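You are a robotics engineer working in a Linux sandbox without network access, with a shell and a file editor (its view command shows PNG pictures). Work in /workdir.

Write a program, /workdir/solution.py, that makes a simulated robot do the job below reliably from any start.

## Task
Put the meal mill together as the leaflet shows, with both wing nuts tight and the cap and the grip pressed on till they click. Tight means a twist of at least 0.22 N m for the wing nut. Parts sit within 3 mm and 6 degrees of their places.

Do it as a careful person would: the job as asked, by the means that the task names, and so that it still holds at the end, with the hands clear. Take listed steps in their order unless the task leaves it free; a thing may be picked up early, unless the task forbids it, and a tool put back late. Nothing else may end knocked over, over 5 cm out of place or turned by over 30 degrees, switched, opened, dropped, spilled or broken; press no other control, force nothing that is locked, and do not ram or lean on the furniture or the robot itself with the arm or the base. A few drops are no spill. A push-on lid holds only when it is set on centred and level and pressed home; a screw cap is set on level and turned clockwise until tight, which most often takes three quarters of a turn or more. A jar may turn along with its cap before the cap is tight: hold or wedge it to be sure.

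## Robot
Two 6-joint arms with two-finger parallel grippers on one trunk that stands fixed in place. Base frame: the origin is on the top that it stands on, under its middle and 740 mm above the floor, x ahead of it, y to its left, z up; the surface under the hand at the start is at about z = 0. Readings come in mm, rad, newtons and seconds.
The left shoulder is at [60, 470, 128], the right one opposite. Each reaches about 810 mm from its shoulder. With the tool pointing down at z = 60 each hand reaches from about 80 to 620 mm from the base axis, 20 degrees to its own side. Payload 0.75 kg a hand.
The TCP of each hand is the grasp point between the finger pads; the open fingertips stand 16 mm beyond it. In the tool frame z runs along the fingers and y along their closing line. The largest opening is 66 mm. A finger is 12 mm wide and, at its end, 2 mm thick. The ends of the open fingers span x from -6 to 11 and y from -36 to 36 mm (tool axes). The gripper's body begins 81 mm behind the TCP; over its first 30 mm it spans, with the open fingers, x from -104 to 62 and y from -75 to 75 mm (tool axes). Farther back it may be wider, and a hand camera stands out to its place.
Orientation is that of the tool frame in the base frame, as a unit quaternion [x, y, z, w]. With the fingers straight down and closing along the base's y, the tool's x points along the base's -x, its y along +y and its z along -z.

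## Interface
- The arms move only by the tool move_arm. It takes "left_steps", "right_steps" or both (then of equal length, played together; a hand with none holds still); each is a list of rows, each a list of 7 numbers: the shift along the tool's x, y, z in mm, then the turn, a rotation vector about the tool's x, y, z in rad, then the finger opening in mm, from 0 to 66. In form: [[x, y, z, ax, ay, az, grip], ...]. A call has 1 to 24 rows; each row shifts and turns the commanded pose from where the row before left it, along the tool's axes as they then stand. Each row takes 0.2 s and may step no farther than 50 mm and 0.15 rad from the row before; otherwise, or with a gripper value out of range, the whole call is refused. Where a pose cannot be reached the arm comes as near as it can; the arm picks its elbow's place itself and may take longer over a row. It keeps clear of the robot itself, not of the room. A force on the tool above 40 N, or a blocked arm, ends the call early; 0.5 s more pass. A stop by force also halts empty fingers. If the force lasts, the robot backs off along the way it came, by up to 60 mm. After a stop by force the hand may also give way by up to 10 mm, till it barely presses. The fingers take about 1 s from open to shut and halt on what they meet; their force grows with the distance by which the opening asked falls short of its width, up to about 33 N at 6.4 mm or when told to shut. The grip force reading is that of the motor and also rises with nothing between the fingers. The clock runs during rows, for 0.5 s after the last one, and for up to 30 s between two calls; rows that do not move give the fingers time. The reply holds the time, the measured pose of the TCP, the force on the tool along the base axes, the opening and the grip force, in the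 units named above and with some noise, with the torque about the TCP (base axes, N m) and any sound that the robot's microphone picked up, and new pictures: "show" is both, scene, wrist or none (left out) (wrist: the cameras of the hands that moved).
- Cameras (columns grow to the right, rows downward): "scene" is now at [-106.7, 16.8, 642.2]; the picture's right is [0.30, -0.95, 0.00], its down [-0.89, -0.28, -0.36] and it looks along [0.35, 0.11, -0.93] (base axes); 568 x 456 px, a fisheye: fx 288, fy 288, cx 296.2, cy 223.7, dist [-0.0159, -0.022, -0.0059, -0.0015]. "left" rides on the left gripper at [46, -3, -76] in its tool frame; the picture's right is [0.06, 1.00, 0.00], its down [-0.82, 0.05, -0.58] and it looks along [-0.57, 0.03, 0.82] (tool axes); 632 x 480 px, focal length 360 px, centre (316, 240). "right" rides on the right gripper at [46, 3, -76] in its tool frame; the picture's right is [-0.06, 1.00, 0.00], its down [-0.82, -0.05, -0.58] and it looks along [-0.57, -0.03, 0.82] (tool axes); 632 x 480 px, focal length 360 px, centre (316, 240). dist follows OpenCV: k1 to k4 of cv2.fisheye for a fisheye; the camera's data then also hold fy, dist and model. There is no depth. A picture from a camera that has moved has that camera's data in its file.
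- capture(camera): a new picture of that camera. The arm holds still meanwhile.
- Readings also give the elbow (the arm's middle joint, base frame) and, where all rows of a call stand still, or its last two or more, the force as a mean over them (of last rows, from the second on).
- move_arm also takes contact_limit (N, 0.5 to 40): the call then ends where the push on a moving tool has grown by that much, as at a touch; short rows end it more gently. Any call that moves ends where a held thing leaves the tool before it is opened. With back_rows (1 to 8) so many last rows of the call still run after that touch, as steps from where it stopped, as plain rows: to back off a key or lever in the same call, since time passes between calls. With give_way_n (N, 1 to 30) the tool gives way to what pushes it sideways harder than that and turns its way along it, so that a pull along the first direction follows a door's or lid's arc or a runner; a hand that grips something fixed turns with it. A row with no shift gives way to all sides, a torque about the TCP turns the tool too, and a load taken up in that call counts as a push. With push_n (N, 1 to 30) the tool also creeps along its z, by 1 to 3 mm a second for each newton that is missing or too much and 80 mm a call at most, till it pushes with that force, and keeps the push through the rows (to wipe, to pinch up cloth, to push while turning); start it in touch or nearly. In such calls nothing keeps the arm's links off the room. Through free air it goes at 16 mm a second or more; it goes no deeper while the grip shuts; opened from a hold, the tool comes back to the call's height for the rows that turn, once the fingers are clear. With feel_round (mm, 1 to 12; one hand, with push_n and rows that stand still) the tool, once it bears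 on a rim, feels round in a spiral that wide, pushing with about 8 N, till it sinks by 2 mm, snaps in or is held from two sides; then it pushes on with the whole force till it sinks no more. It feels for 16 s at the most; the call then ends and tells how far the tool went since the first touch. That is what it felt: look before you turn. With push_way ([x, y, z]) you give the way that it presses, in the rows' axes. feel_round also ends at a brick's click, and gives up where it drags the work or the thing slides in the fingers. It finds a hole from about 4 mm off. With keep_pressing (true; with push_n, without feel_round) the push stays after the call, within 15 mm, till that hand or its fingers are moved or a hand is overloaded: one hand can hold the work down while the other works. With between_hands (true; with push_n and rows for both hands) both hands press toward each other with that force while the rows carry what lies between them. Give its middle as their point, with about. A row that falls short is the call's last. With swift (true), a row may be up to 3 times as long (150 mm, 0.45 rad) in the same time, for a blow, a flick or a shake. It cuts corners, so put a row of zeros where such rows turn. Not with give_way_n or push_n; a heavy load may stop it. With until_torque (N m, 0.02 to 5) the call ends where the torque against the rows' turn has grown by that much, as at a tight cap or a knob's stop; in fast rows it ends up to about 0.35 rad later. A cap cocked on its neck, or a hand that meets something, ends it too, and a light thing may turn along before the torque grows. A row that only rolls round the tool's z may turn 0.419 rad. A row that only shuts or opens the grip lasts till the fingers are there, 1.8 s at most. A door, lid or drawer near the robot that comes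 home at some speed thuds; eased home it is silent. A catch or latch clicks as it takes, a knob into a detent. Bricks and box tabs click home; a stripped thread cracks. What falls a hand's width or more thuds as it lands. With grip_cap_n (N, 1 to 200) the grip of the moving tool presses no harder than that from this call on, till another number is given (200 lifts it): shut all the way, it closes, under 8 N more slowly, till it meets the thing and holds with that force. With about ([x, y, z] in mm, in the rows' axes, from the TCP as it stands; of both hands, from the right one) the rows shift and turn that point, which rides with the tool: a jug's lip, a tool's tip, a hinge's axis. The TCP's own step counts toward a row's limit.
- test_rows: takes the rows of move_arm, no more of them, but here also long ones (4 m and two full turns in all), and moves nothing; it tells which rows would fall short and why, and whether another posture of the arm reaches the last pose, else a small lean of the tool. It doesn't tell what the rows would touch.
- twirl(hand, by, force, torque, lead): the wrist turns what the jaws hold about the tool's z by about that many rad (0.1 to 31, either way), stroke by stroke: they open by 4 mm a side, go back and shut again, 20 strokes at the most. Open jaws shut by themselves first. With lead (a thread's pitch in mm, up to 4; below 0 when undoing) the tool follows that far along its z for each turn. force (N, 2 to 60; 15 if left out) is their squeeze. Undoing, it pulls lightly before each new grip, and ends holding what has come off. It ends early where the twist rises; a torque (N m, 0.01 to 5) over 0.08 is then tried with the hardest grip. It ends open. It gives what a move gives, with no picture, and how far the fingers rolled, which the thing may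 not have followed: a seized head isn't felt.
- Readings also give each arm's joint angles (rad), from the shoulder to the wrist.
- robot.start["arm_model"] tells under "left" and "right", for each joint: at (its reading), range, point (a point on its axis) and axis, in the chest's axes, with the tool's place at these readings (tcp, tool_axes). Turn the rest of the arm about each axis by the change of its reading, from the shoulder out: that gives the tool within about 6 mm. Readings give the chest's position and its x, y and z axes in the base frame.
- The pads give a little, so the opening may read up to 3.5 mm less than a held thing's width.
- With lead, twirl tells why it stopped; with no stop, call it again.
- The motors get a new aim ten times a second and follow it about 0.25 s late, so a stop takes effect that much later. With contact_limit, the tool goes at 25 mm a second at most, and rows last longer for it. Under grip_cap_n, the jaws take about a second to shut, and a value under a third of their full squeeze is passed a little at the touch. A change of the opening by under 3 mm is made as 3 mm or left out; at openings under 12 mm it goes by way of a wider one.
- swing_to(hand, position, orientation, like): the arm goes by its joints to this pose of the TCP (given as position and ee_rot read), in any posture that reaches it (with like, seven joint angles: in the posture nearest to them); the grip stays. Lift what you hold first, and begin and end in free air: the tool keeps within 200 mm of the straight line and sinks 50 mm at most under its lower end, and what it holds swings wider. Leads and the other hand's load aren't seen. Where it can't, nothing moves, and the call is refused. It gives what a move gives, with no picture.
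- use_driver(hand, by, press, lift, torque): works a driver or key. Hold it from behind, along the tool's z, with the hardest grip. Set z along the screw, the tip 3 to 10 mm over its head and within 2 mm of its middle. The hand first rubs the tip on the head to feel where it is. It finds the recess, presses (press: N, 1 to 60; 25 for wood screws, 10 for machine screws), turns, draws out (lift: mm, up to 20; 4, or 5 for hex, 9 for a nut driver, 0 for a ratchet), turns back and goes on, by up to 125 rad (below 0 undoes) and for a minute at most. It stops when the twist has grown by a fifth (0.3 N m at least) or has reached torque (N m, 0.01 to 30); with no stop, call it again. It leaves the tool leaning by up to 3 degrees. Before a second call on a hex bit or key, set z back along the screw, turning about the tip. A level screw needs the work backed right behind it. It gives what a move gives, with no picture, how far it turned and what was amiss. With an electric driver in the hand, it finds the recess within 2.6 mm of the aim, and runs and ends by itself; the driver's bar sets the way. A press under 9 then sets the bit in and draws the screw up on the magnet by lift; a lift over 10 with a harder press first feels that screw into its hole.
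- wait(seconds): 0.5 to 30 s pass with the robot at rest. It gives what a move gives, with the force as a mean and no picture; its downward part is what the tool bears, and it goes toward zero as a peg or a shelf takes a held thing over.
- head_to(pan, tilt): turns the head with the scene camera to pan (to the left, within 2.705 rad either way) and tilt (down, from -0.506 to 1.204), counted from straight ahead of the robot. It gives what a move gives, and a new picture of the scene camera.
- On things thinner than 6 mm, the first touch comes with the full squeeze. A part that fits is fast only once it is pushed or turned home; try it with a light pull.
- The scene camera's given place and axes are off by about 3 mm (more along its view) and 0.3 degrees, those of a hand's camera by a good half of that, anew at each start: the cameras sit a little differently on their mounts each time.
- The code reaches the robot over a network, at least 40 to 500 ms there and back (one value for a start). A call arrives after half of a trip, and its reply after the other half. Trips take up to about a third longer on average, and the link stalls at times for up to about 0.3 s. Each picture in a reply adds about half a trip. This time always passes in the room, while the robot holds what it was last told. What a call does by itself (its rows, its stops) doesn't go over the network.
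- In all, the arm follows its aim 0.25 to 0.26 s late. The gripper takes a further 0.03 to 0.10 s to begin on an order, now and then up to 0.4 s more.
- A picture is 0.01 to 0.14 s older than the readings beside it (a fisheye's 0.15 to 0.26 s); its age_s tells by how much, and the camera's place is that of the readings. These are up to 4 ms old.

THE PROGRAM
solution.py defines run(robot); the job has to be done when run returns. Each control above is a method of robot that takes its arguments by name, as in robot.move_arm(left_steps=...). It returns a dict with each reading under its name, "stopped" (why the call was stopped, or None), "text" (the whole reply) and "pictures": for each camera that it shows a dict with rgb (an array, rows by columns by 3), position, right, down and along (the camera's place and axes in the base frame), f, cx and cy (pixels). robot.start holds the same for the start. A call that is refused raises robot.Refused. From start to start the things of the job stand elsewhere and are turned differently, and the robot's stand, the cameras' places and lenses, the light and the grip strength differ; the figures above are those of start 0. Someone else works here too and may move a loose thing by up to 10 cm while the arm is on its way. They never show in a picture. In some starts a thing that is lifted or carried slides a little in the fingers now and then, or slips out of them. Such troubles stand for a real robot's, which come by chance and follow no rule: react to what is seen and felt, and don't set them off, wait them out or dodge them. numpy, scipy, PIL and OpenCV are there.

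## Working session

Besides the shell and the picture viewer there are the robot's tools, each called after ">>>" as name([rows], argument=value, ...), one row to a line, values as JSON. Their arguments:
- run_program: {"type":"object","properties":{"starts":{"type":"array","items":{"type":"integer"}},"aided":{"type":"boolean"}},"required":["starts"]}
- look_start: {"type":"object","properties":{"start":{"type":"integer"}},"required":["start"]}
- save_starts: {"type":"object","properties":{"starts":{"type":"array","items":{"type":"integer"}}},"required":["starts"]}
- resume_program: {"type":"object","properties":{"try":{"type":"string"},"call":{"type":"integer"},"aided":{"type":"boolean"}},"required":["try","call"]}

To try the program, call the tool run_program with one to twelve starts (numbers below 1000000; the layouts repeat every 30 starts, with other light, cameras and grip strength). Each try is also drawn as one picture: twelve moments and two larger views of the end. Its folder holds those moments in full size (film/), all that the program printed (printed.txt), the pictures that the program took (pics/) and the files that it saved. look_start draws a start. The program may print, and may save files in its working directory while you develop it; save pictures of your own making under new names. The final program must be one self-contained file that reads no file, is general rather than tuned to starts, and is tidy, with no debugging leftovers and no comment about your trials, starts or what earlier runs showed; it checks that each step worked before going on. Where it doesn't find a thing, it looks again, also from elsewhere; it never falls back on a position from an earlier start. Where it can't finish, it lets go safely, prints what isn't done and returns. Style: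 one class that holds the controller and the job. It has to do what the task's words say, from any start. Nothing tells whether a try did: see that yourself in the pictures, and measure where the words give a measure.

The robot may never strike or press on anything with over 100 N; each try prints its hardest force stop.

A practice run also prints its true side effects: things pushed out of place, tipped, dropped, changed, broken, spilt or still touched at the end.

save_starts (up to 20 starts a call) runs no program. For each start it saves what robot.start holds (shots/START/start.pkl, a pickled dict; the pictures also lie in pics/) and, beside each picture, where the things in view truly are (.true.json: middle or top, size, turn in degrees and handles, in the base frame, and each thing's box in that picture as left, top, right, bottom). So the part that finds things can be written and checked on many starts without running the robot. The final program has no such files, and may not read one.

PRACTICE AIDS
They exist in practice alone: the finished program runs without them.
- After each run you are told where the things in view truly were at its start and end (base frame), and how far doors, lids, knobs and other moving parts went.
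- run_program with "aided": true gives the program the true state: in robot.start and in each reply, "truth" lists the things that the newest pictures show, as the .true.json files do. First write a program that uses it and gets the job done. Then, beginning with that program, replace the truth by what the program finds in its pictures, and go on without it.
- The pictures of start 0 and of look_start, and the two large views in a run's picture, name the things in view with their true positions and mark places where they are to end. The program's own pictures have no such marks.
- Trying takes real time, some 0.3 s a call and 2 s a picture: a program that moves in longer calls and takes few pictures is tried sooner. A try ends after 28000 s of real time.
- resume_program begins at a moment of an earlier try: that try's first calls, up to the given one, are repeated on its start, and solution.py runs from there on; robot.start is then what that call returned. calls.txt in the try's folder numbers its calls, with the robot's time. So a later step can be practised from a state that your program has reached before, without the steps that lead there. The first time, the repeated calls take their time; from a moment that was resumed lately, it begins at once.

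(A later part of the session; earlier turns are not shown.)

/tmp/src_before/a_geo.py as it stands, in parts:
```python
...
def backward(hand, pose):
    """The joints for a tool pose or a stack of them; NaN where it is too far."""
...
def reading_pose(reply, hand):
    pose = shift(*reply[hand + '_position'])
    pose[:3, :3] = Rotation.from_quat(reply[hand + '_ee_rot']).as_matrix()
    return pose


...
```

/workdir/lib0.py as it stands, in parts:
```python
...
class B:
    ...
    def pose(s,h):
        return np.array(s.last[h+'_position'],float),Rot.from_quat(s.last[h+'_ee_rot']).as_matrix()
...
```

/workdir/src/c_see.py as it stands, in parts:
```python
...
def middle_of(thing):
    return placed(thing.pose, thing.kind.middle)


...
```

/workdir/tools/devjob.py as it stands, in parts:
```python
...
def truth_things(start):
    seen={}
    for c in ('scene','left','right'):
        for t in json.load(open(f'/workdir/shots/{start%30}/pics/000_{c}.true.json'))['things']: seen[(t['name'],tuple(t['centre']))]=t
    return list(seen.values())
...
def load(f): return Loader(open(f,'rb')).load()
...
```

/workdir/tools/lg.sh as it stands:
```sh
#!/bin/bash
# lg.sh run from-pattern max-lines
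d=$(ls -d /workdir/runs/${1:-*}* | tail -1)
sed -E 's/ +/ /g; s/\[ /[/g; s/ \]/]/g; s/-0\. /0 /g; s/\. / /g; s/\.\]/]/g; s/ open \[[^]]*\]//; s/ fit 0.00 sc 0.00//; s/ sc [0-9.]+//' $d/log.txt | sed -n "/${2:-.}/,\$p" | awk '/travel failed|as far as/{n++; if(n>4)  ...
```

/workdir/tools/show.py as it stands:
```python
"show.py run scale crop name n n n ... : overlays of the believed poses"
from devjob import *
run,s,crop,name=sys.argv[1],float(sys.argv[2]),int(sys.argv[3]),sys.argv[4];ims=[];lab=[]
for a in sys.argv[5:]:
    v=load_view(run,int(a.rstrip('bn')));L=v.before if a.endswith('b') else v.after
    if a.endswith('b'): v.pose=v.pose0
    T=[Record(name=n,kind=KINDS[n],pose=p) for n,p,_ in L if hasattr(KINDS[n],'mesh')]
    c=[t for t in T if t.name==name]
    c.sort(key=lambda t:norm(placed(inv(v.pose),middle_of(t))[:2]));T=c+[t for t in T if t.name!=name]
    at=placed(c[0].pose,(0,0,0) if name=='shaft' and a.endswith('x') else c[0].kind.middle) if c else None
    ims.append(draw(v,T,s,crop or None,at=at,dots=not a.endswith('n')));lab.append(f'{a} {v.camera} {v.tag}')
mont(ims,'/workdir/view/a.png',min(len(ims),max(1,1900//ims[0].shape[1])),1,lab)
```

```bash
cd /workdir && sed -i 's#^d=.*#d=/workdir/runs/$1; [ -d $d ] || d=$(ls -d /workdir/runs/${1:-*}* | tail -1)#' tools/lg.sh && tools/lg.sh 029_start13 "STAGE 6" 400 | grep -v -E "settled|pre-grasp| grasp|views|hold moved" | cut -c1-135 | head -100
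```

```text
STAGE 6 spacer
 453 inspect spacer d=[2.1 2 -0] r=[0 0 0] fit 0.69 [453]
 plan spacer NONE 29.3s
 685 inspect spacer d=[-0.1 0.4 0] r=[0 0 3] fit 0.72 [685]
 plan spacer NONE 30.0s
 903 inspect spacer d=[0.2 0.1 -0] r=[0 0 2.2] fit 0.76 [903]
 plan spacer left pitch -12 final True moves 1 drop 0 to [0 0 -0] 1.8s
 917 in hand d=[-0.4 0.3 -1.7] r=[-0.5 -0.3 0.2] fit 0.71 [917]
 927 sighted d=[0.9 -0.2 3] r=[0 0 0.1] fit 0.63 [922, 925, 927]
 934 gate 44/0 short -0.4 d=[0.6 0 -9.4] r=[-0.1 0.1 0.2] fit 0.55 
 938 seat d=[1.1 -0.3 -2.1] r=[-0.5 -0.3 0.1] fit 0.55 
 943 let go d=[0.2 -0.7 -0.9] r=[0.5 -0.6 1.2] fit 0.83 [941, 943]
 TRUE mill shaft [340 70 150] y3 t0 ; spacer [340 144 175] y98 t0
CHECKPOINT 7 call 943 real 1151 (robot 945) clock 1193
STAGE 7 spacer
 948 inspect spacer d=[-1.9 2.7 -0] r=[0 0 2.3] fit 0.86 [948]
 plan spacer left pitch -43 final True moves 1 drop 2 to [0 0 0] 0.5s
 956 in hand d=[0.9 0.7 -0.9] r=[0.1 0.2 -0.2] fit 0.73 [956]
 966 sighted d=[1.5 0.3 2.1] r=[0.3 0 -0] fit 0.66 [961, 964, 966]
 973 gate 44/0 short 1.5 d=[0.3 0.3 -7.5] r=[-0.4 -0.1 0.1] fit 0.64 
 975 seat d=[0 0.2 27] r=[-0.9 -0.4 0.1] fit 0.64 
 980 let go d=[-0.5 0 -1] r=[-0.5 0.2 -0.2] fit 0.94 [978, 980]
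 TRUE mill shaft [340 70 150] y3 t0 ; spacer [340 143 175] y98 t0 ; spacer [340 -4 175] y20 t0
CHECKPOINT 8 call 980 real 1213 (robot 1001) clock 1267
STAGE 8 bridge
 984 inspect bridge d=[0.5 -1.7 -0.5] r=[0 0 -0.2] fit 0.77 [984]
 plan bridge right pitch -40 final True moves 1 drop 0 to [0 0 -0] 0.1s
 992 in hand d=[0.3 0 -1.8] r=[0.7 0.5 0.1] fit 0.84 [992]
 1002 sighted d=[0.8 -0.8 -8.2] r=[-0.2 1.1 -0.4] fit 0.77 [998, 1000, 1002]
 1007 sighted d=[0.2 1.3 -0.1] r=[-0.4 -1.4 0] fit 0.85 [1007]
 1014 gate 64/0 short -3.1 d=[2.4 -0.6 -12.1] r=[-0.3 -0.3 -0.5] fit 0.81 
 1019 gate 24/0 short 7.3 d=[2.4 0.3 -1.7] r=[0.9 -0.6 -0.7] fit 0.85 
 1023 gate 24/1 short 3.7 d=[0.4 0.4 -5.3] r=[0.7 -0.7 -0.1] fit 0.86 
 1029 sighted d=[0 -1 -4.2] r=[0.3 -0.1 -0.1] fit 0.77 [1025, 1027, 1029]
 1036 gate 24/0 short -2.9 d=[0.1 0.4 -11.9] r=[0.2 0.2 0.2] fit 0.86 
 1038 seat d=[0.1 1.5 4.4] r=[1.3 -0.2 0] fit 0.86 
 1043 let go d=[0.7 0 -1] r=[0 0.2 0.2] fit 0.91 [1041, 1043]
 TRUE mill shaft [340 70 150] y3 t0 ; bridge [341 69 190] y90 t0
CHECKPOINT 9 call 1043 real 1327 (robot 1101) clock 1397
STAGE 9 bush
 1047 inspect bush d=[2.3 -0.7 -0] r=[0 0 -1] fit 0.88 [1047]
 plan bush left pitch -43 final True moves 1 drop 2 to [0 0 0] 1.5s
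 1055 in hand d=[-0.1 -0.7 -0.5] r=[-0.2 0.2 -0.1] fit 0.87 [1055]
 1064 sighted d=[0.9 -0.5 0.8] r=[-0.1 0.3 0.1] fit 0.80 [1059, 1061, 1064]
 1072 gate 64/0 short -0.2 d=[0.6 1.1 -9.2] r=[0 0 0.1] fit 0.96 
 1078 gate 34/0 short 1.9 d=[0.3 2 -7.1] r=[0 -0.1 0.1] fit 0.91 
 1083 gate 10/0 short 1.7 d=[1 1.3 -6.3] r=[-0.4 -0.2 0.3] fit 0.80 
 1084 seat d=[1.2 1.5 3.1] r=[-0.2 -0.2 0.3] fit 0.80 
 1089 let go d=[0.3 -0.2 -0.8] r=[0.1 -0.2 1.5] fit 0.92 [1087, 1089]
 TRUE mill shaft [340 70 150] y3 t0 ; bush [341 70 196] y-95 t0
CHECKPOINT 10 call 1089 real 1409 (robot 1174) clock 1485
STAGE 10 wing nut
 1093 inspect wing nut d=[0.5 0.3 -0.1] r=[0 0 -1.6] fit 0.76 [1093]
 plan wing nut left pitch 47 final True moves 1 drop 0 to [0 0 0] 0.2s
 1102 in hand d=[-0.3 1.9 -1.7] r=[0.2 -0.3 0.2] fit 0.87 [1102]
 1113 sighted d=[0.1 1.9 -0.1] r=[0 -3 -0.1] fit 0.71 [1107, 1110, 1113]
 1120 gate 5/0 short 0.4 d=[0.5 -0.5 -5.1] r=[0.1 0.1 0.3] fit 0.92 
 1121 seat d=[0.6 -0.5 0.3] r=[0.1 -0.4 0.2] fit 0.92 
 1127 let go d=[0.1 0.1 -2.5] r=[-0.3 -0.1 -0.4] fit 0.95 [1124, 1127]
 1132 seat d=[0.1 0.5 -2.5] r=[-0.2 -0.2 -0.4] fit 0.95 
 1137 let go d=[0.2 0.1 -2.5] r=[-0.2 0 -0.4] fit 0.95 [1135, 1137]
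 1142 seat d=[0.1 0.4 -2.5] r=[-0.2 0.1 -0.3] fit 0.95 
 1147 let go d=[0.1 0.1 -2.5] r=[-0.3 -0.1 -0.8] fit 0.95 [1145, 1147]
 TRUE mill shaft [340 70 150] y3 t0 ; wing nut [339 145 245] y90 t0
 1158 set down d=[0.2 1.3 0.3] r=[0.3 -0.1 0] fit 0.92 [1156]
 1166 inspect wing nut d=[1.5 -6 4.6] r=[30.1 4.4 0.5] fit 0.72 [1164, 1166]
 plan wing nut NONE 0.1s
 1171 inspect wing nut d=[0.1 -0.2 0.1] r=[-0.2 1 0.5] fit 0.77 [1168, 1171]
 plan wing nut NONE 0.2s
 1175 inspect wing nut d=[-0.2 0.2 0.7] r=[0.9 -1.6 -0.6] fit 0.67 [1173, 1175]
 plan wing nut NONE 0.2s
 1177 inspect wing nut d=[1 -0.2 -4.2] r=[-31 -3 -3.3] fit 0.54 [1177]
 plan wing nut left pitch 50 final True moves 1 drop 0 to [0 0 0] 0.2s
 1186 in hand d=[-0.2 1.8 1.1] r=[29.6 4.3 0.2] fit 0.87 [1186]
 [1188 move_arm] stopped in row 8 (left hand): the held thing left the tool; the commanded pose is now the measured one heard: thud
 SEARCH wing nut False
 got [('wing nut', array([302., -111., 10]), 0.75), ('wing nut', array([288., 171., 8]), 0.52)] missing []
 1201 inspect wing nut d=[0.1 0.6 -1.2] r=[9.9 -14.3 1.5] fit 0.90 [1199, 1201]
 plan wing nut NONE 0.3s
 1205 inspect wing nut d=[0 0 1] r=[0.4 -0.8 0] fit 0.88 [1203, 1205]
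 plan wing nut NONE 0.3s
 1209 inspect wing nut d=[-0.2 -0.3 -0.9] r=[-0.1 0.7 -1] fit 0.84 [1207, 1209]
 plan wing nut NONE 0.3s
 1214 inspect wing nut d=[0 0 0.2] r=[-2.3 -0.9 0.5] fit 0.83 [1212, 1214]
 plan wing nut NONE 0.3s
 1218 inspect wing nut d=[-0.1 -0.2 -0.1] r=[0 0 -0.4] fit 0.86 [1216, 1218]
 plan wing nut NONE 0.3s
FAILED 10 wing nut
CHECKPOINT end call 1219 real 1635 (robot 1370) clock 1788
the wing nut has slipped out of the left hand
```

```bash
cd /workdir && tools/lg.sh 029_start1 "STAGE 2" 400 | grep -v -E "settled|pre-grasp| grasp|hold moved 0" | cut -c1-135 | head -75; tail -12 runs/029_start1/log.txt | cut -c1-150
```

```text
STAGE 2 cone burr
 275 inspect cone burr d=[-2.3 0.6 -0.1] r=[0 0 88.7] fit 0.65 [275]
 plan cone burr right pitch -50 final True moves 1 drop 3 to [0 0 0] 1.2s
 286 in hand d=[0.1 -0.1 0.2] r=[-0.6 -0.3 1.7] fit 0.61 [286]
 views [(37, 74), (-12, 8), (-13, 8)] shaft lean [0.1 0.2] yaw 85 trim [-0.2 0 1]
 296 sighted d=[1.3 1.9 -1.2] r=[-0.1 0.1 4.7] fit 0.77 [291, 294, 296]
 views [(32, 74)] shaft lean [0 -0] yaw 85 trim [0 0.1 0.1]
 301 sighted d=[-0.4 0.4 1.2] r=[-0.3 -0.3 0] fit 0.66 [301]
 311 gate 168/0 short -4.5 d=[-1.7 1.4 -13.5] r=[0.1 0.3 -0] fit 0.66 
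 315 gate 138/0 short -0.3 d=[-0.7 1.5 -9.3] r=[0.1 0.1 -0.1] fit 0.61 
 325 gate 68/0 short 3.3 d=[-0.9 1.4 -5.7] r=[0.7 -0.2 0] fit 0.58 
 328 gate 68/1 short -0.8 d=[-0.5 1.9 -9.8] r=[0.1 -0.2 -0] fit 0.57 
 331 seat d=[0.3 2.2 36.3] r=[0.7 -0.3 -0.3] fit 0.57 
 views [(35, 73), (-104, 19)] shaft lean [-0.2 0.1] yaw 83 trim [0 1.1 1.6]
 337 let go d=[0.4 0.6 -0.7] r=[0.1 0.2 3.3] fit 0.67 [334, 337]
 TRUE mill shaft [340 71 150] y86 t0 ; cone burr [340 70 97] y-4 t0
CHECKPOINT 3 call 337 real 735 (robot 585) clock 804
STAGE 3 worm
 340 inspect worm NO bush d=[-3.9 -2.3 0.1] r=[0 0 -54.4] fit 0.72 [340]
 345 inspect worm d=[-3.3 -7.7 -0] r=[0 0 109.6] fit 0.51 [345]
 plan worm left pitch 40 final True moves 1 drop 0 to [0 0 0] 1.8s
 355 in hand d=[3.2 -7.4 -6] r=[-33.2 -13.7 0.3] fit 0.31 [355]
 views [(-4, -21), (89, 9), (43, 8)] shaft lean [0.1 0.5] yaw 85 trim [-1.6 -0.4 -1.9]
 364 sighted d=[-3.9 -1.8 1.4] r=[0.7 0.3 -2] fit 0.16 [360, 362, 364]
 views [(-3, -21), (88, 9), (118, 8)] shaft lean [0 0.4] yaw 87 trim [-1.4 -1.1 -2]
 372 sighted d=[1.4 0.1 -2.7] r=[0.3 -0.2 -1.4] fit 0.17 [368, 370, 372]
 380 gate 134/0 short 4.3 d=[1.3 0.3 -4.7] r=[-0.2 -0.7 -0.2] fit 0.30 
 383 gate 134/1 short 4.5 d=[2.8 1.7 -4.5] r=[0.4 -0.3 0.4] fit 0.28 
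 views [(-1, -21), (103, 8), (58, 7)] shaft lean [0 0] yaw 85 trim [3.8 -0.2 0.8]
 389 sighted d=[5.5 5.9 6.1] r=[-0.2 -21.8 2.2] fit 0.35 [385, 387, 389]
 views [(-3, 1), (88, 8), (43, 7)] shaft lean [-0.1 -0] yaw 89 trim [-1.3 0.6 -1.5]
 399 sighted d=[-0.4 -0.2 -6.5] r=[0.4 21 -3.6] fit 0.16 [395, 397, 399]
 views [(0, -20), (89, 8), (119, 8)] shaft lean [-0.1 0] yaw 87 trim [0 -0.8 -1.7]
 409 sighted d=[-1.3 -0.6 -3.6] r=[0.7 0.2 2.1] fit 0.20 [405, 407, 409]
 414 hold moved 7.6 d=[10.3 -0.5 5] r=[-1.9 -16.3 -0.1] fit 0.35 [414]
 414 gate 134/0 short 4.6 d=[11.3 -0.9 -4.4] r=[-1.9 -16.7 -0] fit 0.35 
 418 gate 134/1 short 1.2 d=[2.7 2.5 -7.8] r=[-0.1 -0.3 0.4] fit 0.36 
 422 gate 104/0 short 30.5 d=[3.9 0.3 21.5] r=[-0.5 -1.2 0.2] fit 0.35 
 425 hold moved 3.5 d=[-4.4 0.2 -1.2] r=[1 15.8 0] fit 0.37 [425]
 425 gate 104/1 short 28.4 d=[-0.7 0.3 19.4] r=[0.7 15 0] fit 0.37 
 views [(-2, -5), (88, 8), (43, 8)] shaft lean [0 0.1] yaw 84 trim [0.4 1.8 0.1]
 432 sighted d=[2 3.3 24.1] r=[1.6 13.8 2.6] fit 0.17 [427, 429, 432]
 views [(-4, -19), (89, 8), (43, 7)] shaft lean [-2.3 0.2] yaw 84 trim [-0.2 2.7 -0.7]
 442 sighted d=[17.6 -1.2 9.7] r=[-2.7 -13.6 0.8] fit 0.25 [438, 440, 442]
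 views [(-5, -4), (88, 8), (43, 7)] shaft lean [-4 0.8] yaw 81 trim [-0.3 -0.2 -0.8]
 453 sighted d=[9.2 -3 -2] r=[0.6 5.7 2.3] fit 0.31 [448, 451, 453]
 462 hold moved 5.1 d=[4.6 2.6 -0] r=[1.2 -0.2 -0.1] fit 0.52 [462]
 462 gate 104/0 short 4.7 d=[5.4 2.7 -4.3] r=[1.1 -0.8 -0.3] fit 0.52 
 465 gate 104/1 short 0.8 d=[5.8 5.3 -8.2] r=[0 -0.1 0.9] fit 0.53 
 468 gate 34/0 short 68.3 d=[5.2 4.5 59.3] r=[0.2 -0.9 0.5] fit 0.52 
 471 hold moved 4.8 d=[4.2 -2.5 0.6] r=[-0.9 -0.2 0.1] fit 0.54 [471]
 471 gate 34/1 short 66.3 d=[10.4 2.5 57.3] r=[-1.1 -0.9 1.1] fit 0.54 
 views [(-6, -6), (104, 7), (43, 30)] shaft lean [-4.7 2.5] yaw 76 trim [3.2 -0.6 0.8]
 479 sighted d=[16.8 1.5 52.5] r=[2 4.1 6.8] fit 0.27 [473, 476, 479]
 [482 move_arm] stopped in row 5 (left hand): the held thing left the tool; the commanded pose is now the measured one 
 views [(-18, -1), (104, 8)] shaft lean [-0.2 -0] yaw 73 trim [1.3 -0.4 -0.8]
 487 let go d=[0.1 -0.5 16.5] r=[0.3 0.3 0.4] fit 0.49 [485, 487]
 494 seat d=[4.8 -2.2 16.1] r=[-0.7 -1 0] fit 0.49 
 views [(-14, 15), (103, 8)] shaft lean [-0.2 -0] yaw 75 trim [1.2 -0.3 -1.2]
 499 let go d=[0 -0.4 16.9] r=[0.1 -0.1 0.1] fit 0.38 [497, 499]
 TRUE mill shaft [340 70 150] y75 t0
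CHECKPOINT 4 call 499 real 1161 (robot 957) clock 1199
STAGE 4 ring burr
 503 inspect ring burr d=[0.4 1.3 -0.6] r=[0.1 0 -0.3] fit 0.68 [503]
 plan ring burr right pitch 54 final True moves 1 drop 6 to [0 0 0] 0.4s
 512 in hand d=[0.4 0.2 -0.1] r=[-0.1 -0.4 -0] fit 0.62 [512]
 views [(26, 2)] shaft lean [0.1 -0.1] yaw 75 trim [0 0 -0.2]
 516 entry d=[-4.7 1.7 -9.6] r=[0.1 1.3 -0.6] fit 0.65 [516]
 views [(26, 1)] shaft lean [0 0] yaw 75 trim [-0.1 -0.2 -0.7]
 519 sighted d=[0.1 1.6 3.2] r=[0.3 -0.1 -1.9] fit 0.55 [519]
 528 gate 15/0 short 0.4 d=[-0.8 0.1 -8.6] r=[-0.3 -0.2 0.3] fit 0.37 
 529 seat d=[-0.7 0.1 6.2] r=[-0.4 -0.4 0.5] fit 0.37 
 views [(28, 1)] shaft lean [0 0.1] yaw 75 trim [0.2 0 -0.5]
 532 let go d=[0.2 0.1 -0.8] r=[0.2 -0.4 -1.7] fit 0.76 [532]
 TRUE mill shaft [340 70 150] y75 t0 ; ring burr [340 70 94] y-92 t0
CRASH Traceback (most recent call last):
  File "solution.py", line 21, in run
    if not a.fit_part(st):
           ~~~~~~~~~~^^^^
  File "full.py", line 2158, in fit_part
    if self.handle(thing, step):
       ~~~~~~~~~~~^^^^^^^^^^^^^
  File "full.py", line 2129, in handle
    raise RuntimeError(f'there is no way to put the {thing.name} down')
RuntimeError: there is no way to put the bush down

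CHECKPOINT end call 924 real 2560 (robot 2248) clock 2206
```

```bash
cd /workdir && grep -E "FOUND" runs/029_start{0,1,2,4,7,13}/log.txt | cut -c1-220; python tools/show.py 029_start1 3 400 worm 340n 345n 345 355n 355 362n 487n 487; python - <<'E'
import sys;sys.path[:0]=['/workdir/tools','/workdir']
from devjob import *
for t in truth_things(1):
    if t['name'] in('feed worm','bush','setting ring','wing nut','peg board'): print(t['name'],t['centre'],t['tilt'],t['yaw'])
D=load('/workdir/runs/029_start1/ck_found.pkl')['state']
for t in D['things']:
    if t.kind.colour=='gold': print(t.name,middle_of(t).round(),round(t.score,2),t.pose[2,2].round(1))
E
```

```text
runs/029_start0/log.txt:FOUND bad ['spacer off 298 tilt 0/0 sc 0.51', 'bridge off 13 tilt 0/0 sc 0.70', 'bush off 13 tilt 0/0 sc 0.51'] missing []
runs/029_start1/log.txt:FOUND bad ['bush off 7 tilt 0/0 sc 0.54', 'crank off 11 tilt 0/0 sc 0.42'] missing []
runs/029_start2/log.txt:FOUND bad ['cone burr off 2 tilt 180/0 sc 0.36'] missing []
runs/029_start4/log.txt:FOUND bad ['spacer off 10 tilt 90/90 sc 0.30', 'cap off 2 tilt 90/0 sc 0.62'] missing []
runs/029_start7/log.txt:FOUND bad [] missing []
runs/029_start13/log.txt:FOUND bad ['crank off 405 tilt 0/0 sc 0.43', 'wing nut off 9 tilt 90/90 sc 0.70', 'grip off 7 tilt 87/87 sc 0.69'] missing []
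feed worm [82.0, -4.0, 16.0] 0 54.0
bush [229.0, 495.0, 11.0] 0 125.0
setting ring [267.0, -203.0, 7.0] 0 20.0
wing nut [425.0, 453.0, 8.0] 90 120.0
wing nut [203.0, 157.0, 8.0] 90 18.0
peg board [255.0, 400.0, 10.0] 0 -90.0
tin [ 597. -403.   88.] 0.44 1.0
setting ring [ 268. -202.    7.] 0.87 1.0
worm [83. -5. 16.] 0.79 1.0
wing nut [421. 455.   8.] 0.74 0.0
wing nut [203. 157.   8.] 0.73 -0.0
bush [226. 501.  11.] 0.54 1.0
```

View /workdir/view/a.png

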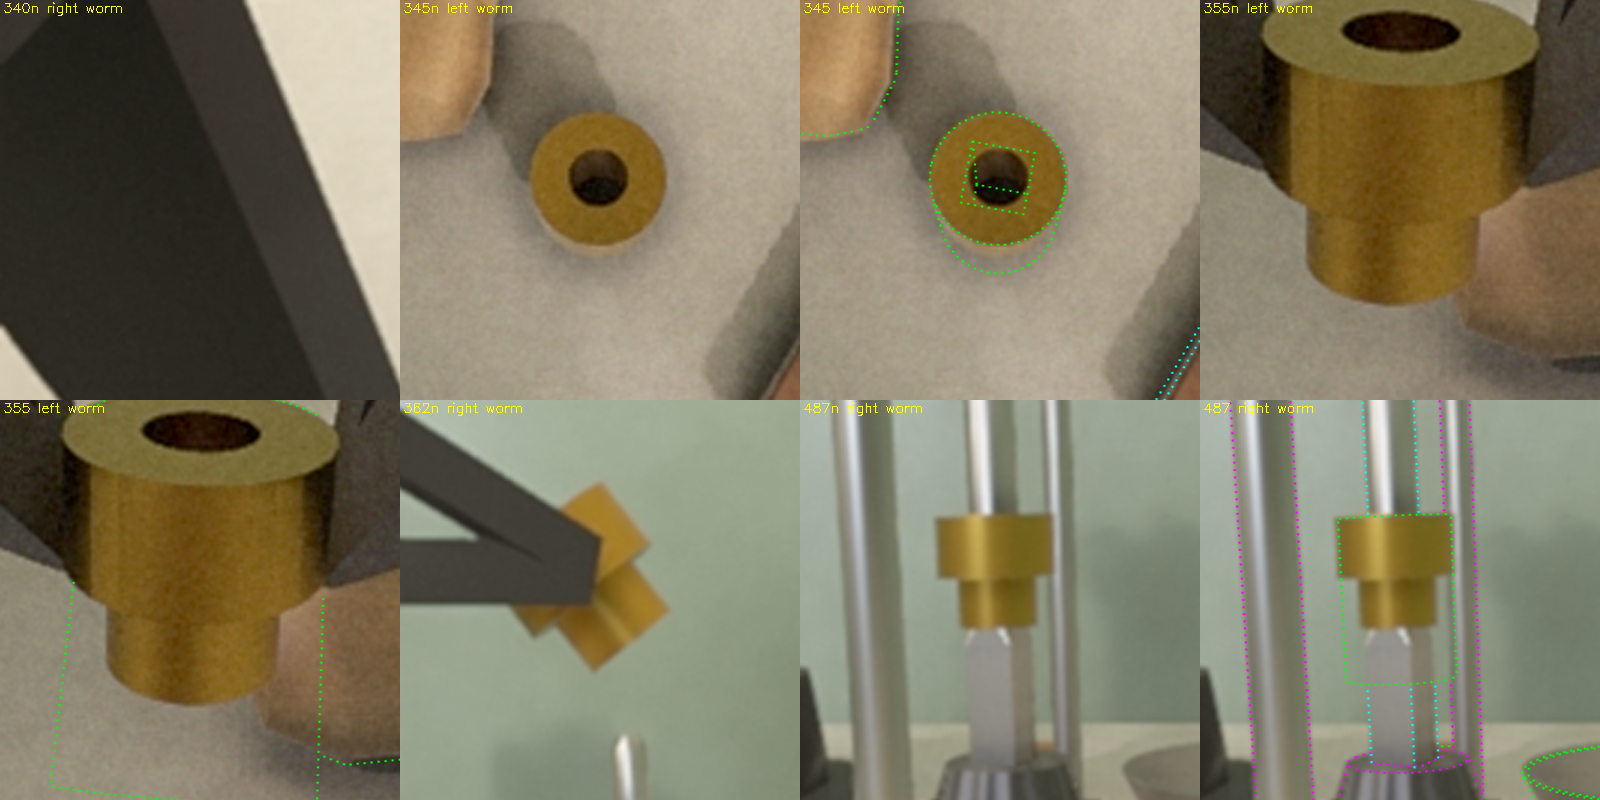

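```bash
cd /workdir && tools/lg.sh 029_start2 "FOUND" 400 | grep -v -E "settled|pre-grasp| grasp|hold moved 0|views" | cut -c1-135 | head -100
```

```text
FOUND bad ['cone burr off 2 tilt 180/0'] missing []
CHECKPOINT found call 76 real 214 (robot 131) clock 192
 misplaced ['cone burr', 'spacer', 'wing nut']
 79 inspect spacer d=[-0.4 -0.7 -0] r=[0 0 -1.8] fit 0.75 [79]
 plan spacer right pitch 0 final False moves 1 drop 0 to [461 -451 0] 0.2s
 89 in hand d=[-0.2 0.5 -1.4] r=[0.1 -0.1 0.1] fit 0.70 [89]
 94 set down d=[1 -0.9 0.2] r=[0.2 0.1 -0] fit 0.73 [92]
 misplaced ['cone burr', 'wing nut']
 101 inspect cone burr d=[-0.8 -1 -34.7] r=[168.5 63.1 0] fit 0.63 [99, 101]
 plan cone burr right pitch 0 final False moves 1 drop 0 to [221 -251 0] 0.4s
 [108 move_arm] stopped in row 5 (right hand): the held thing left the tool; the commanded pose is now the measured one 
 SEARCH cone burr False
 got [('cone burr', array([291., -160., 17]), 0.71)] missing []
 misplaced ['wing nut']
 120 inspect wing nut d=[-1.1 0.1 -0] r=[0 0 -0.1] fit 0.73 [120]
 plan wing nut right pitch -72 final False moves 1 drop 0 to [190 -296 8] 0.7s
 128 in hand d=[-0.3 0.1 -0.9] r=[-0.3 -0.5 -1] fit 0.82 [128]
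 133 set down d=[1.9 0 0.2] r=[-0.1 -0.2 -0.1] fit 0.69 [131]
 misplaced []
CHECKPOINT 0 call 135 real 320 (robot 229) clock 329
STAGE 0 pan
 137 inspect pan d=[-1 -0.5 -0.5] r=[0 -0.1 -0.4] fit 0.73 [137]
 plan pan right pitch -15 final True moves 1 drop 0 to [0 0 0] 0.2s
 145 in hand d=[-0.1 0.6 -1.4] r=[0.7 -0.3 -0.3] fit 0.51 [145]
 151 sighted d=[-2.9 0.5 -0.7] r=[-0.3 2 0.9] fit 0.52 [151]
 156 gate 88/0 short 0.7 d=[8.3 -0.3 0] r=[0.2 0.2 -0.2] fit 0.57 
 165 seat d=[0.9 -0.7 -1.9] r=[0.3 0.6 -0.1] fit 0.57 
 168 let go d=[2.4 -0.5 -0] r=[0 0 0.3] fit 0.84 [168]
 173 seat d=[2.5 -1 -0.2] r=[-0.2 0.2 -0.3] fit 0.84 
 176 let go d=[2.9 -0.5 -0] r=[0 0 -0.2] fit 0.80 [176]
 181 seat d=[2.9 0 -0] r=[0.1 0 -0.1] fit 0.80 
 184 let go d=[2.7 -0.1 -0] r=[0 0 -0.5] fit 0.80 [184]
 TRUE meal pan [220 -31 53] y-90 t1 ; mill shaft [153 100 104] y-91 t0
 196 set down d=[0.5 1.7 0.8] r=[0.1 0.1 0.5] fit 0.50 [194]
 200 inspect pan d=[0.4 1.1 0.8] r=[-0.2 0.4 1] fit 0.65 [200]
 plan pan right pitch -20 final True moves 1 drop 0 to [0 0 0] 0.2s
 208 in hand d=[0.1 0.7 -0.5] r=[0.7 -0.4 -0.2] fit 0.50 [208]
 214 sighted d=[-4.1 0.7 0.1] r=[0.1 0.8 0.4] fit 0.52 [214]
 221 gate 88/0 short -1.4 d=[10.4 0.1 0.5] r=[-0.2 -0.1 -0] fit 0.55 
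 230 seat d=[1.2 0.7 -0.9] r=[0 0.2 0] fit 0.55 
 233 let go d=[1.7 0 0] r=[0 0 0.6] fit 0.82 [233]
 TRUE meal pan [322 -30 25] y-89 t0 ; mill shaft [153 100 104] y-91 t0
CHECKPOINT 1 call 233 real 477 (robot 364) clock 502
STAGE 1 shaft
 240 inspect shaft d=[-1.2 0.4 0.3] r=[0.1 -0.1 0.3] fit 0.54 [238, 240]
 plan shaft right pitch 24 final True moves 1 drop 0 to [0 0 0] 0.1s
 251 in hand d=[-0.6 1 -0.2] r=[-0.3 0.3 -0.9] fit 0.60 [251]
 260 sighted d=[2.6 -0.1 2.2] r=[0.5 -1 -0.7] fit 0.57 [255, 257, 260]
 266 gate 22/0 short -2.3 d=[-0.2 -1.2 -11.3] r=[-0.1 0.1 -0.1] fit 0.70 
 268 seat d=[2.3 2.9 -0.5] r=[0.9 -0.5 -0.3] fit 0.70 
 273 let go d=[-0.4 -0.4 1.7] r=[-0.4 0.4 -3.7] fit 0.68 [271, 273]
 TRUE mill shaft [340 -30 150] y-93 t0
CHECKPOINT 2 call 273 real 542 (robot 424) clock 583
STAGE 2 cone burr
 280 inspect cone burr d=[-0.5 0.7 -0.8] r=[0 0 86.2] fit 0.65 [278, 280]
 plan cone burr right pitch -50 final True moves 1 drop 0 to [0 0 -0] 1.0s
 [288 move_arm] stopped in row 5 (right hand): the held thing left the tool; the commanded pose is now the measured one 
 SEARCH cone burr False
 got [('cone burr', array([290., -168., 17]), 0.69)] missing []
 300 inspect cone burr d=[0 -0.6 -0.1] r=[0 0 92.1] fit 0.72 [300]
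 plan cone burr right pitch 50 final True moves 1 drop 3 to [0 0 -0] 1.0s
 [308 move_arm] stopped in row 6 (right hand): the held thing left the tool; the commanded pose is now the measured one 
 SEARCH cone burr False
 got [('cone burr', array([297., -170., 17]), 0.69)] missing []
 318 inspect cone burr d=[-0.4 0.2 -0.1] r=[0 0 0.3] fit 0.62 [318]
 plan cone burr right pitch -50 final True moves 1 drop 0 to [0 0 -0] 0.9s
 326 in hand d=[-0.5 0.6 -1.4] r=[6.1 4.8 -0.3] fit 0.56 [326]
 336 sighted d=[2.1 -0.5 -0.6] r=[-0.1 -0.1 -2.1] fit 0.67 [332, 334, 336]
 344 gate 168/0 short 0.5 d=[-0.9 -0.1 -8.5] r=[-0.2 -0.1 0.1] fit 0.78 
 350 gate 138/0 short 1.6 d=[-1.8 0 -7.4] r=[0.1 -0.1 0.1] fit 0.80 
 356 gate 68/0 short 37.3 d=[-1.3 0.6 28.3] r=[0.4 -0.3 -0.1] fit 0.64 
 360 hold moved 1.1 d=[0.2 0.1 -0.2] r=[0.7 -1.1 -4] fit 0.67 [360]
 360 gate 68/1 short 28.9 d=[-0.9 0.3 19.9] r=[0.4 -0.1 0] fit 0.67 
 367 sighted d=[-1.8 0 30.2] r=[-2.6 2.9 -10.6] fit 0.26 [362, 364, 367]
 [369 move_arm] None right hand out of reach, approached as far as the arm can: row 1 (row 1: the arm can't take that pose from this po
 373 let go d=[0.3 0.7 -0.6] r=[0.2 0 -3.3] fit 0.76 [371, 373]
 TRUE mill shaft [341 -30 150] y-78 t0 ; cone burr [340 -30 97] y-82 t0
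CHECKPOINT 3 call 373 real 730 (robot 590) clock 788
STAGE 3 worm
 376 inspect worm d=[-0.6 -0.7 0.1] r=[0 0 83.9] fit 0.81 [376]
 plan worm right pitch 40 final True moves 1 drop 0 to [0 0 -0] 0.4s
 386 in hand d=[-0.4 0 -0.2] r=[0.7 0.3 0.1] fit 0.80 [386]
 395 sighted d=[-0.3 -3.3 -4.3] r=[-1.6 -1.6 0.1] fit 0.75 [391, 393, 395]
 404 hold moved 2.4 d=[-1 -0.9 -2.1] r=[-0.7 0 0.2] fit 0.23 [404]
 404 gate 134/0 short -21.4 d=[-3 -8.6 -30.4] r=[-2.9 0.7 0.5] fit 0.23 
 407 gate 104/0 short -6.1 d=[0.8 -7.7 -15.1] r=[-1.8 -0.6 0.3] fit 0.23 
 414 hold moved 7.5 d=[-8.3 1.3 2.3] r=[-6.8 33.8 -2.5] fit 0.36 [414]
 414 gate 34/0 short -16.5 d=[-7.8 -15.1 -25.5] r=[-11.6 34.1 -2.5] fit 0.36 
 418 seat d=[21.2 -18.5 -0.8] r=[-0.2 -3.9 -6.1] fit 0.36 
 [419 move_arm] stopped in row 1 (right hand): the force on the tool passed its limit at 48 N (the readings are from after the stop); t
 423 let go d=[1.3 -0.3 30.1] r=[-0.1 -0.6 0.1] fit 0.25 [421, 423]
 TRUE mill shaft [344 -26 150] y-75 t4 ; feed worm [360 -48 107] y-58 t92
CHECKPOINT 4 call 423 real 827 (robot 678) clock 886
STAGE 4 ring burr
 427 inspect ring burr d=[-0.2 -0.5 -1.3] r=[0.1 0 -0.5] fit 0.70 [427]
 plan ring burr right pitch -44 final True moves 1 drop 6 to [0 0 0] 0.7s
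 433 inspect ring burr NO ring burr d=[0 0 0] r=[0 0 0] fit 0.01 [433]
 SEARCH ring burr False
 got [('ring burr', array([309., -568., 14]), 0.45)] missing []
 443 inspect ring burr d=[-0.5 0.4 -1.4] r=[0 0 -0.1] fit 0.69 [443]
```

```bash
cd /workdir && cat > tools/calls.py <<'E'
"calls.py run first last hand"
from devjob import *
run,a,b,h=sys.argv[1],int(sys.argv[2]),int(sys.argv[3]),sys.argv[4]
np.set_printoptions(suppress=True,linewidth=200)
for c in pickle.load(open(f'/workdir/runs/{run}/calls.pkl','rb')):
    r=c['reply']
    if a<=c['n']<=b and h+'_steps' in c['args']:
        P=reading_pose(r,h);q=backward(h,P)
        print(c['n'],len(c['args'][h+'_steps']),'p',P[:3,3].round(1),'aim-p',(c['aim'][h]-P)[:3,3].round(1),'F',np.round(r[h+'_wrist_force']),'q',q.round(2),'lag',(c['lag'][h]*1e3).round().astype(int),'o',r[h+'_opening'],(r['stopped'] or '')[:0]+('STOP' if r['stopped'] else '')+('FAR' if 'as far as' in r['text'] else ''))
E
python tools/calls.py 029_start2 386 408 right; sed -n '/ 395 sighted/,/ 407 gate/p' runs/029_start2/log.txt | cut -c1-120; python tools/show.py 029_start2 2 460 worm 393 395 395n 404
```

```text
387 24 p [276.9 -96.9 270.2] aim-p [59.3 52.2 65.6] F [-2. -6. -5.] q [ 1.11  0.02  1.46 -0.14  1.32  0.06] lag [  7 -45 -45 -46  57  60] o 21.8 
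388 18 p [334.2 -51.1 309.8] aim-p [ 2.   6.4 26. ] F [ -3. -10.  -6.] q [ 1.23  0.24  1.16 -0.65  1.39  1.16] lag [  7 -45 -45 -46  57  60] o 21.8 
389 3 p [335.9 -37.1 275.5] aim-p [ 4.7  5.  25. ] F [-3. -8. -5.] q [ 1.22  0.31  1.14 -0.6   1.39  1.05] lag [ -1  24 -60  -2  60 -44] o 21.8 
390 3 p [339.5 -33.3 274.9] aim-p [1.9 4.6 4.8] F [-0.  1. 11.] q [ 1.22  0.3   1.17 -0.63  1.34  1.07] lag [ -2  35 -60   7  60 -60] o 21.8 
396 8 p [341.5 -34.2 274.4] aim-p [2.6 1.  6.7] F [ 1.  5. 14.] q [ 1.21  0.29  1.19 -0.61  1.31  1.06] lag [ -2  35 -60   7  60 -60] o 21.8 
397 9 p [330.7 -25.7 239.6] aim-p [12.2 -4.4 31. ] F [-1.  9.  2.] q [ 1.22  0.34  1.2  -0.56  1.32  1.05] lag [ -5  51 -60  28  60 -60] o 21.8 
398 9 p [339.4 -35.3 251.7] aim-p [ 9.7 -2.8 33.2] F [1. 9. 2.] q [ 1.21  0.31  1.21 -0.58  1.32  1.06] lag [-16  27 -60   9  60 -55] o 21.8 
399 9 p [337.3 -35.9 255.6] aim-p [11.2 -2.3 31. ] F [-1.  7.  4.] q [ 1.21  0.3   1.2  -0.58  1.33  1.05] lag [-14  24 -60   8  60 -58] o 21.8 
400 9 p [337.6 -36.3 254.3] aim-p [11.8 -2.2 32. ] F [-2.  6.  5.] q [ 1.21  0.3   1.21 -0.58  1.32  1.06] lag [-15  25 -60   4  60 -54] o 21.8 
401 9 p [339.4 -36.3 247.4] aim-p [10.5 -1.  17.5] F [-4.  2.  8.] q [ 1.21  0.29  1.27 -0.61  1.27  1.1 ] lag [-15  28 -60   2  60 -56] o 21.8 
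402 2 p [339.8 -37.4 246.9] aim-p [10.2  1.2 23.9] F [-5. -5. -1.] q [ 1.21  0.29  1.26 -0.6   1.28  1.1 ] lag [-15  28 -60   2  60 -56] o 21.8 
403 2 p [339.3 -37.2 246.9] aim-p [10.6  1.6 24.8] F [ -6. -10.  -3.] q [ 1.21  0.29  1.26 -0.6   1.28  1.09] lag [-15  28 -60   2  60 -56] o 21.8 
405 7 p [339.1 -36.1 235.5] aim-p [ 6.5  2.  21.9] F [-2.  2.  7.] q [ 1.22  0.29  1.31 -0.63  1.24  1.14] lag [-15  28 -60   2  60 -56] o 21.8 
406 5 p [339.5 -36.1 232.4] aim-p [ 6.5  2.5 12.5] F [-4. -3.  9.] q [ 1.22  0.28  1.34 -0.65  1.21  1.16] lag [-15  28 -60   2  60 -56] o 21.8 
408 8 p [342.  -39.  201.7] aim-p [ 5.1  7.3 16. ] F [-8. -9.  8.] q [ 1.21  0.31  1.39 -0.66  1.18  1.2 ] lag [-15  28 -60   2  60 -56] o 21.8 
   395 sighted                d=[-0.3 -3.3 -4.3] r=[-1.6 -1.6  0.1] fit 0.75 sc 0.71 open [65.9, 21.8] [391, 393, 395]
   400 settled 12.39          d=[ -4.1  -7.1 -24.8] r=[-2.9  1.3  0.5] fit 0.75 sc 0.71 open [65.9, 21.8] 
   404    hold moved 2.4      d=[-1.  -0.9 -2.1] r=[-0.7  0.   0.2] fit 0.23 sc 0.71 open [65.9, 21.8] [404]
   404 gate 134/0 short -21.4 d=[ -3.   -8.6 -30.4] r=[-2.9  0.7  0.5] fit 0.23 sc 0.71 open [65.9, 21.8] 
   407    hold moved 0.2      d=[ 0.2 -0.2 -0.1] r=[-0.5 -0.7  0.3] fit 0.23 sc 0.71 open [65.9, 21.8] [407]
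   407 gate 104/0 short -6.1  d=[  0.8  -7.7 -15.1] r=[-1.8 -0.6  0.3] fit 0.23 sc 0.71 open [65.9, 21.8] 
```

View /workdir/view/a.png

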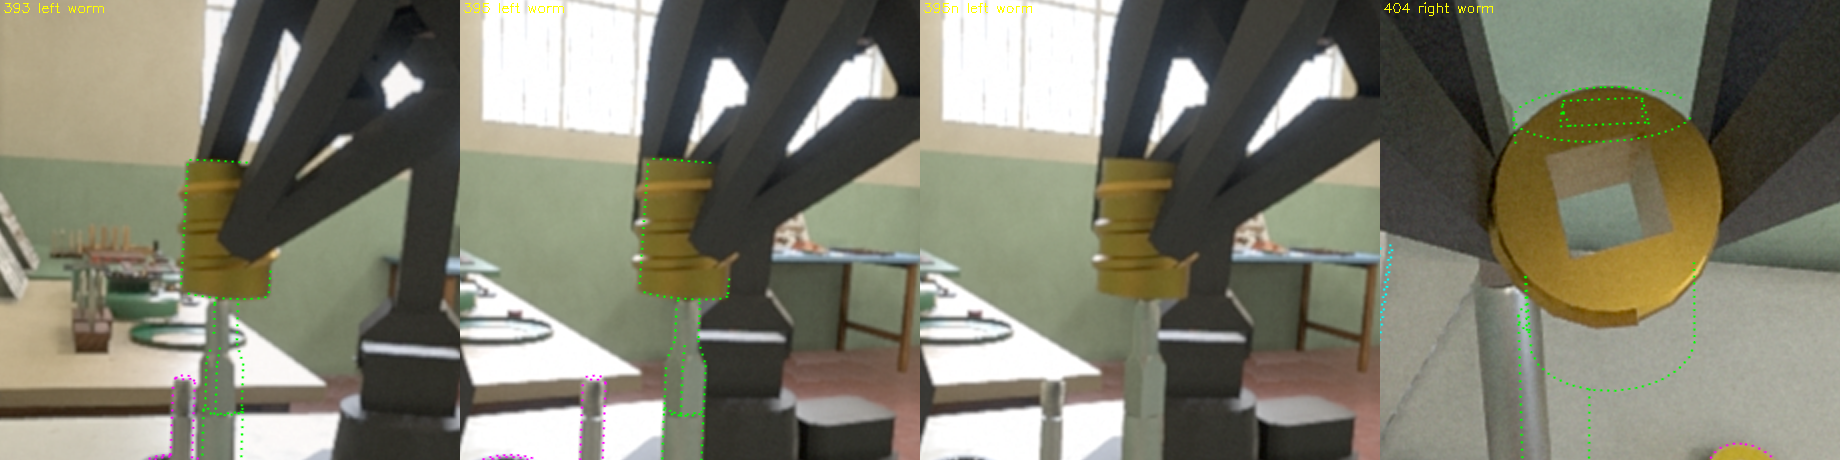

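```bash
cd /workdir && python tools/calls.py 029_start2 352 386 right | cut -c1-150; python - <<'E'
import pickle,glob,numpy as np
for f in sorted(glob.glob('/workdir/runs/029*/calls.pkl')):
    L=pickle.load(open(f,'rb'))
    for i,c in enumerate(L):
        t=c['reply']['text']
        if 'as far as' in t:
            h='left' if 'left_steps' in c['args'] else 'right'
            j=[k for k in L[i+1:] if h+'_steps' in k['args']][:12]
            print(f.split('/')[-2],c['n'],len(c['args'][h+'_steps']),[l for l in t.split('\n') if 'as far as' in l][0][5:330],'| lag',(c['lag'][h]*1e3).round(),(j[-1]['lag'][h]*1e3).round() if j else '')
    print(f,'lag pct',np.percentile(np.abs([c['lag'][h] for c in L for h in('left','right')])*1e3,[50,90,99],axis=0).round().tolist())
E
```

```text
352 5 p [336.2 -30.6 222.9] aim-p [ 1.4  1.  -1.6] F [0. 0. 0.] q [ 1.23  0.26  1.43 -0.7   1.1  -1.91] lag [ -2 -16  -3   0  -8   0] o 31.0 
353 5 p [336.4 -30.3 212. ] aim-p [ 1.2  0.8 -2.7] F [ 0. -0.  1.] q [ 1.23  0.26  1.46 -0.71  1.08 -1.88] lag [ -2 -16  -3   0  -8   0] o 31.0 
354 1 p [336.4 -30.3 211.6] aim-p [1.4 1.4 1.8] F [-2. -3. -2.] q [ 1.23  0.27  1.45 -0.71  1.08 -1.88] lag [ -2 -16  -3   0  -8   0] o 31.0 
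355 2 p [336.8 -30.1 208.1] aim-p [ 0.8  0.6 -2.6] F [1. 0. 1.] q [ 1.23  0.27  1.46 -0.72  1.07 -1.87] lag [ -2 -16  -3   0  -8   0] o 31.0 
357 24 p [336.1 -29.4 204.6] aim-p [ 3.5 -3.5 11.1] F [ 3.  9. -0.] q [ 1.23  0.27  1.46 -0.72  1.07 -1.87] lag [ -2 -16  -3   0  -8   0] o 30.7 
358 2 p [336.8 -29.9 202.7] aim-p [ 4.  -2.   2.3] F [0. 2. 0.] q [ 1.23  0.27  1.47 -0.72  1.06 -1.86] lag [ -2 -16  -3   0  -8   0] o 30.7 
359 2 p [337.3 -30.3 199.7] aim-p [ 3.6 -1.2 -2.1] F [0. 0. 1.] q [ 1.23  0.27  1.48 -0.72  1.05 -1.85] lag [ -2 -16  -3   0  -8   0] o 30.7 
361 3 p [338.1 -31.6 208. ] aim-p [ 1.5  0.1 15.8] F [ 0.  0. -5.] q [ 1.23  0.27  1.46 -0.72  1.07 -1.86] lag [ -2 -16  -3   0  -8   0] o 22.4 
368 12 p [343.3 -28.3 210.7] aim-p [ -0.5  -3.7 -25.6] F [-0. -1. 14.] q [ 1.19  0.17  1.64 -0.78  0.79 -1.91] lag [ -2 -16  -3   0  -8   0] o 7.4 
369 2 p [343.2 -28.3 210.6] aim-p [ -0.4  -3.7 -25.5] F [-0. -0. -0.] q [ 1.19  0.18  1.63 -0.78  0.79 -1.91] lag [ -2 -16  -3   0  -8   0] o 43.2 FAR
370 4 p [316.2 -45.8 217.6] aim-p [-2.1  2.5 30.1] F [2. 6. 0.] q [ 1.24  0.08  1.74 -0.82  0.8  -1.84] lag [ -2 -16  -3   0  -8   0] o 43.2 
375 14 p [ 206.9 -118.3  110.1] aim-p [-2.6  2.9 21.4] F [ 1. -1.  2.] q [ 1.34  0.14  1.83 -0.35  1.2  -1.41] lag [  1 -10 -60  47  49 -60] o 65.9 
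377 17 p [ 206.4 -127.8   69.1] aim-p [ 0.3  1.6 21.4] F [0. 1. 4.] q [ 0.8   0.17  2.11  0.89  1.02 -2.13] lag [  1 -19 -60  22  60 -37] o 55.0 
378 3 p [ 194.2 -123.4   50.3] aim-p [-1.9  1.7 21.6] F [2. 0. 2.] q [ 0.85  0.2   2.13  0.9   0.96 -2.06] lag [  4 -39 -48 -25  60  60] o 55.0 
380 3 p [ 185.2 -115.2   35.1] aim-p [-3.1  2.6 22. ] F [2. 1. 2.] q [ 0.89  0.24  2.14  0.95  0.91 -2.11] lag [  4 -51 -40 -38  56  60] o 55.0 
381 4 p [ 178.2 -111.3   25.7] aim-p [-2.3  3.6 22.2] F [-2. -2.  1.] q [ 0.91  0.26  2.14  0.95  0.88 -2.12] lag [  7 -54 -40 -55  58  60] o 55.0 
382 8 p [ 179.6 -108.9   27.4] aim-p [-2.7  1.7 21. ] F [1. 0. 3.] q [ 0.91  0.26  2.14  0.96  0.88 -2.13] lag [  7 -55 -40 -53  54  60] o 55.0 
383 8 p [ 180.5 -111.3   25.4] aim-p [-4.1  2.1 21.6] F [1. 1. 2.] q [ 0.91  0.26  2.14  0.96  0.88 -2.13] lag [  4 -54 -36 -56  57  60] o 55.0 
384 2 p [ 180.  -111.5   24.7] aim-p [-3.6  2.3 22.3] F [-0. -3.  4.] q [ 0.91  0.27  2.14  0.95  0.88 -2.12] lag [  7 -55 -35 -57  58  60] o 21.8 
385 6 p [ 176.8 -115.8   59.6] aim-p [ 2.   6.6 30.5] F [ 0.  0. -4.] q [ 0.91  0.17  2.13  0.87  0.95 -2.04] lag [  7 -55 -35 -57  58  60] o 21.8 
029_start0 1262 4  hand out of reach, approached as far as the arm can: row 4 (row 4: the arm would meet the robot's body; short by 3.0 mm and 0.0 rad) | lag [ 32. -36.  10. -11.  11.  48.] [  2.  12.  -0.   5. -17.  -5.]
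029_start0 1280 4  hand out of reach, approached as far as the arm can: row 2 (row 2: the arm would meet the robot's body; short by 3.0 mm and 0.0 rad) | lag [ 2. -8. -8. -5.  5.  9.] [  4.  -6.  17.  12.  -4. -25.]
029_start0 1428 4  hand out of reach, approached as far as the arm can: row 1 (row 1: the arm would meet the robot's body; short by 4.0 mm and 0.017 rad) | lag [ -9.  39.  34.   9. -60.  -9.] [ 4. -4. -7. -3. -2.  6.]
029_start0 1429 8  hand out of reach, approached as far as the arm can: row 1 (row 1: the arm would meet the robot's body; short by 22.0 mm and 0.017 rad) | lag [ -9.  39.  34.   9. -60.  -9.] [ 4. -4. -7. -3. -2.  6.]
029_start0 1430 9  hand out of reach, approached as far as the arm can: row 1 (row 1: the arm would meet the robot's body; short by 25.0 mm and 0.017 rad) | lag [ -9.  39.  34.   9. -60.  -9.] [ 4. -4. -7. -3. -2.  6.]
029_start0 1431 9  hand out of reach, approached as far as the arm can: row 1 (row 1: the arm would meet the robot's body; short by 26.0 mm and 0.017 rad) | lag [ -9.  39.  34.   9. -60.  -9.] [ 4. -4. -7. -3. -2.  6.]
029_start0 1453 3  hand out of reach, approached as far as the arm can: row 1 (row 1: the arm would meet the robot's body; short by 4.0 mm and 0.0 rad) | lag [ 4. -4. -7. -3. -2.  6.] [ -5. -12.   0.   2.   0.  -7.]
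029_start0 1455 6  hand out of reach, approached as far as the arm can: row 1 (row 1: the arm would meet the robot's body; short by 8.0 mm and 0.0 rad) | lag [ 4. -4. -7. -3. -2.  6.] [ -5. -12.   0.   2.   0.  -7.]
029_start0 1456 13  hand out of reach, approached as far as the arm can: row 1 (row 1: the arm would meet the robot's body; short by 5.0 mm and 0.0 rad) | lag [ 4. -4. -7. -3. -2.  6.] [ -5. -12.   0.   2.   0.  -7.]
029_start0 1457 12  hand out of reach, approached as far as the arm can: row 1 (row 1: the arm would meet the robot's body; short by 8.0 mm and 0.0 rad) | lag [ 4. -4. -7. -3. -2.  6.] [ -5. -12.   0.   2.   0.  -7.]
029_start0 1458 12  hand out of reach, approached as far as the arm can: row 1 (row 1: the arm would meet the robot's body; short by 9.0 mm and 0.0 rad) | lag [ 4. -4. -7. -3. -2.  6.] [ -5. -12.   0.   2.   0.  -7.]
/workdir/runs/029_start0/calls.pkl lag pct [[6.0, 12.0, 7.0, 5.0, 5.0, 5.0], [14.0, 25.0, 19.0, 13.0, 13.0, 17.0], [24.0, 35.0, 42.0, 23.0, 54.0, 30.0]]
/workdir/runs/029_start1/calls.pkl lag pct [[5.0, 9.0, 16.0, 4.0, 4.0, 5.0], [18.0, 22.0, 35.0, 15.0, 11.0, 15.0], [48.0, 47.0, 46.0, 31.0, 14.0, 22.0]]
/workdir/runs/029_start13/calls.pkl lag pct [[3.0, 13.0, 8.0, 3.0, 3.0, 4.0], [9.0, 27.0, 16.0, 8.0, 9.0, 9.0], [13.0, 36.0, 25.0, 15.0, 13.0, 14.0]]
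029_start2 369 2  hand out of reach, approached as far as the arm can: row 1 (row 1: the arm can't take that pose from this posture; short by 0.0 mm and 0.052 rad) | lag [ -2. -16.  -3.   0.  -8.   0.] [  7. -45. -45. -46.  57.  60.]
/workdir/runs/029_start2/calls.pkl lag pct [[5.0, 12.0, 7.0, 4.0, 2.0, 7.0], [18.0, 21.0, 11.0, 16.0, 8.0, 23.0], [42.0, 37.0, 60.0, 42.0, 60.0, 60.0]]
/workdir/runs/029_start4/calls.pkl lag pct [[2.0, 8.0, 8.0, 3.0, 4.0, 4.0], [7.0, 17.0, 22.0, 7.0, 10.0, 10.0], [16.0, 30.0, 29.0, 13.0, 13.0, 20.0]]
029_start7 1304 24 hand out of reach, approached as far as the arm can: row 23 (row 23: the arm is stretched; short by 3.0 mm and 0.017 rad) | lag [-22.  20. -20.  51.  31. -60.] [  4.  -5. -20. -23.  12.  14.]
/workdir/runs/029_start7/calls.pkl lag pct [[5.0, 12.0, 11.0, 2.0, 8.0, 5.0], [16.0, 29.0, 32.0, 18.0, 14.0, 22.0], [24.0, 60.0, 60.0, 22.0, 51.0, 60.0]]
```

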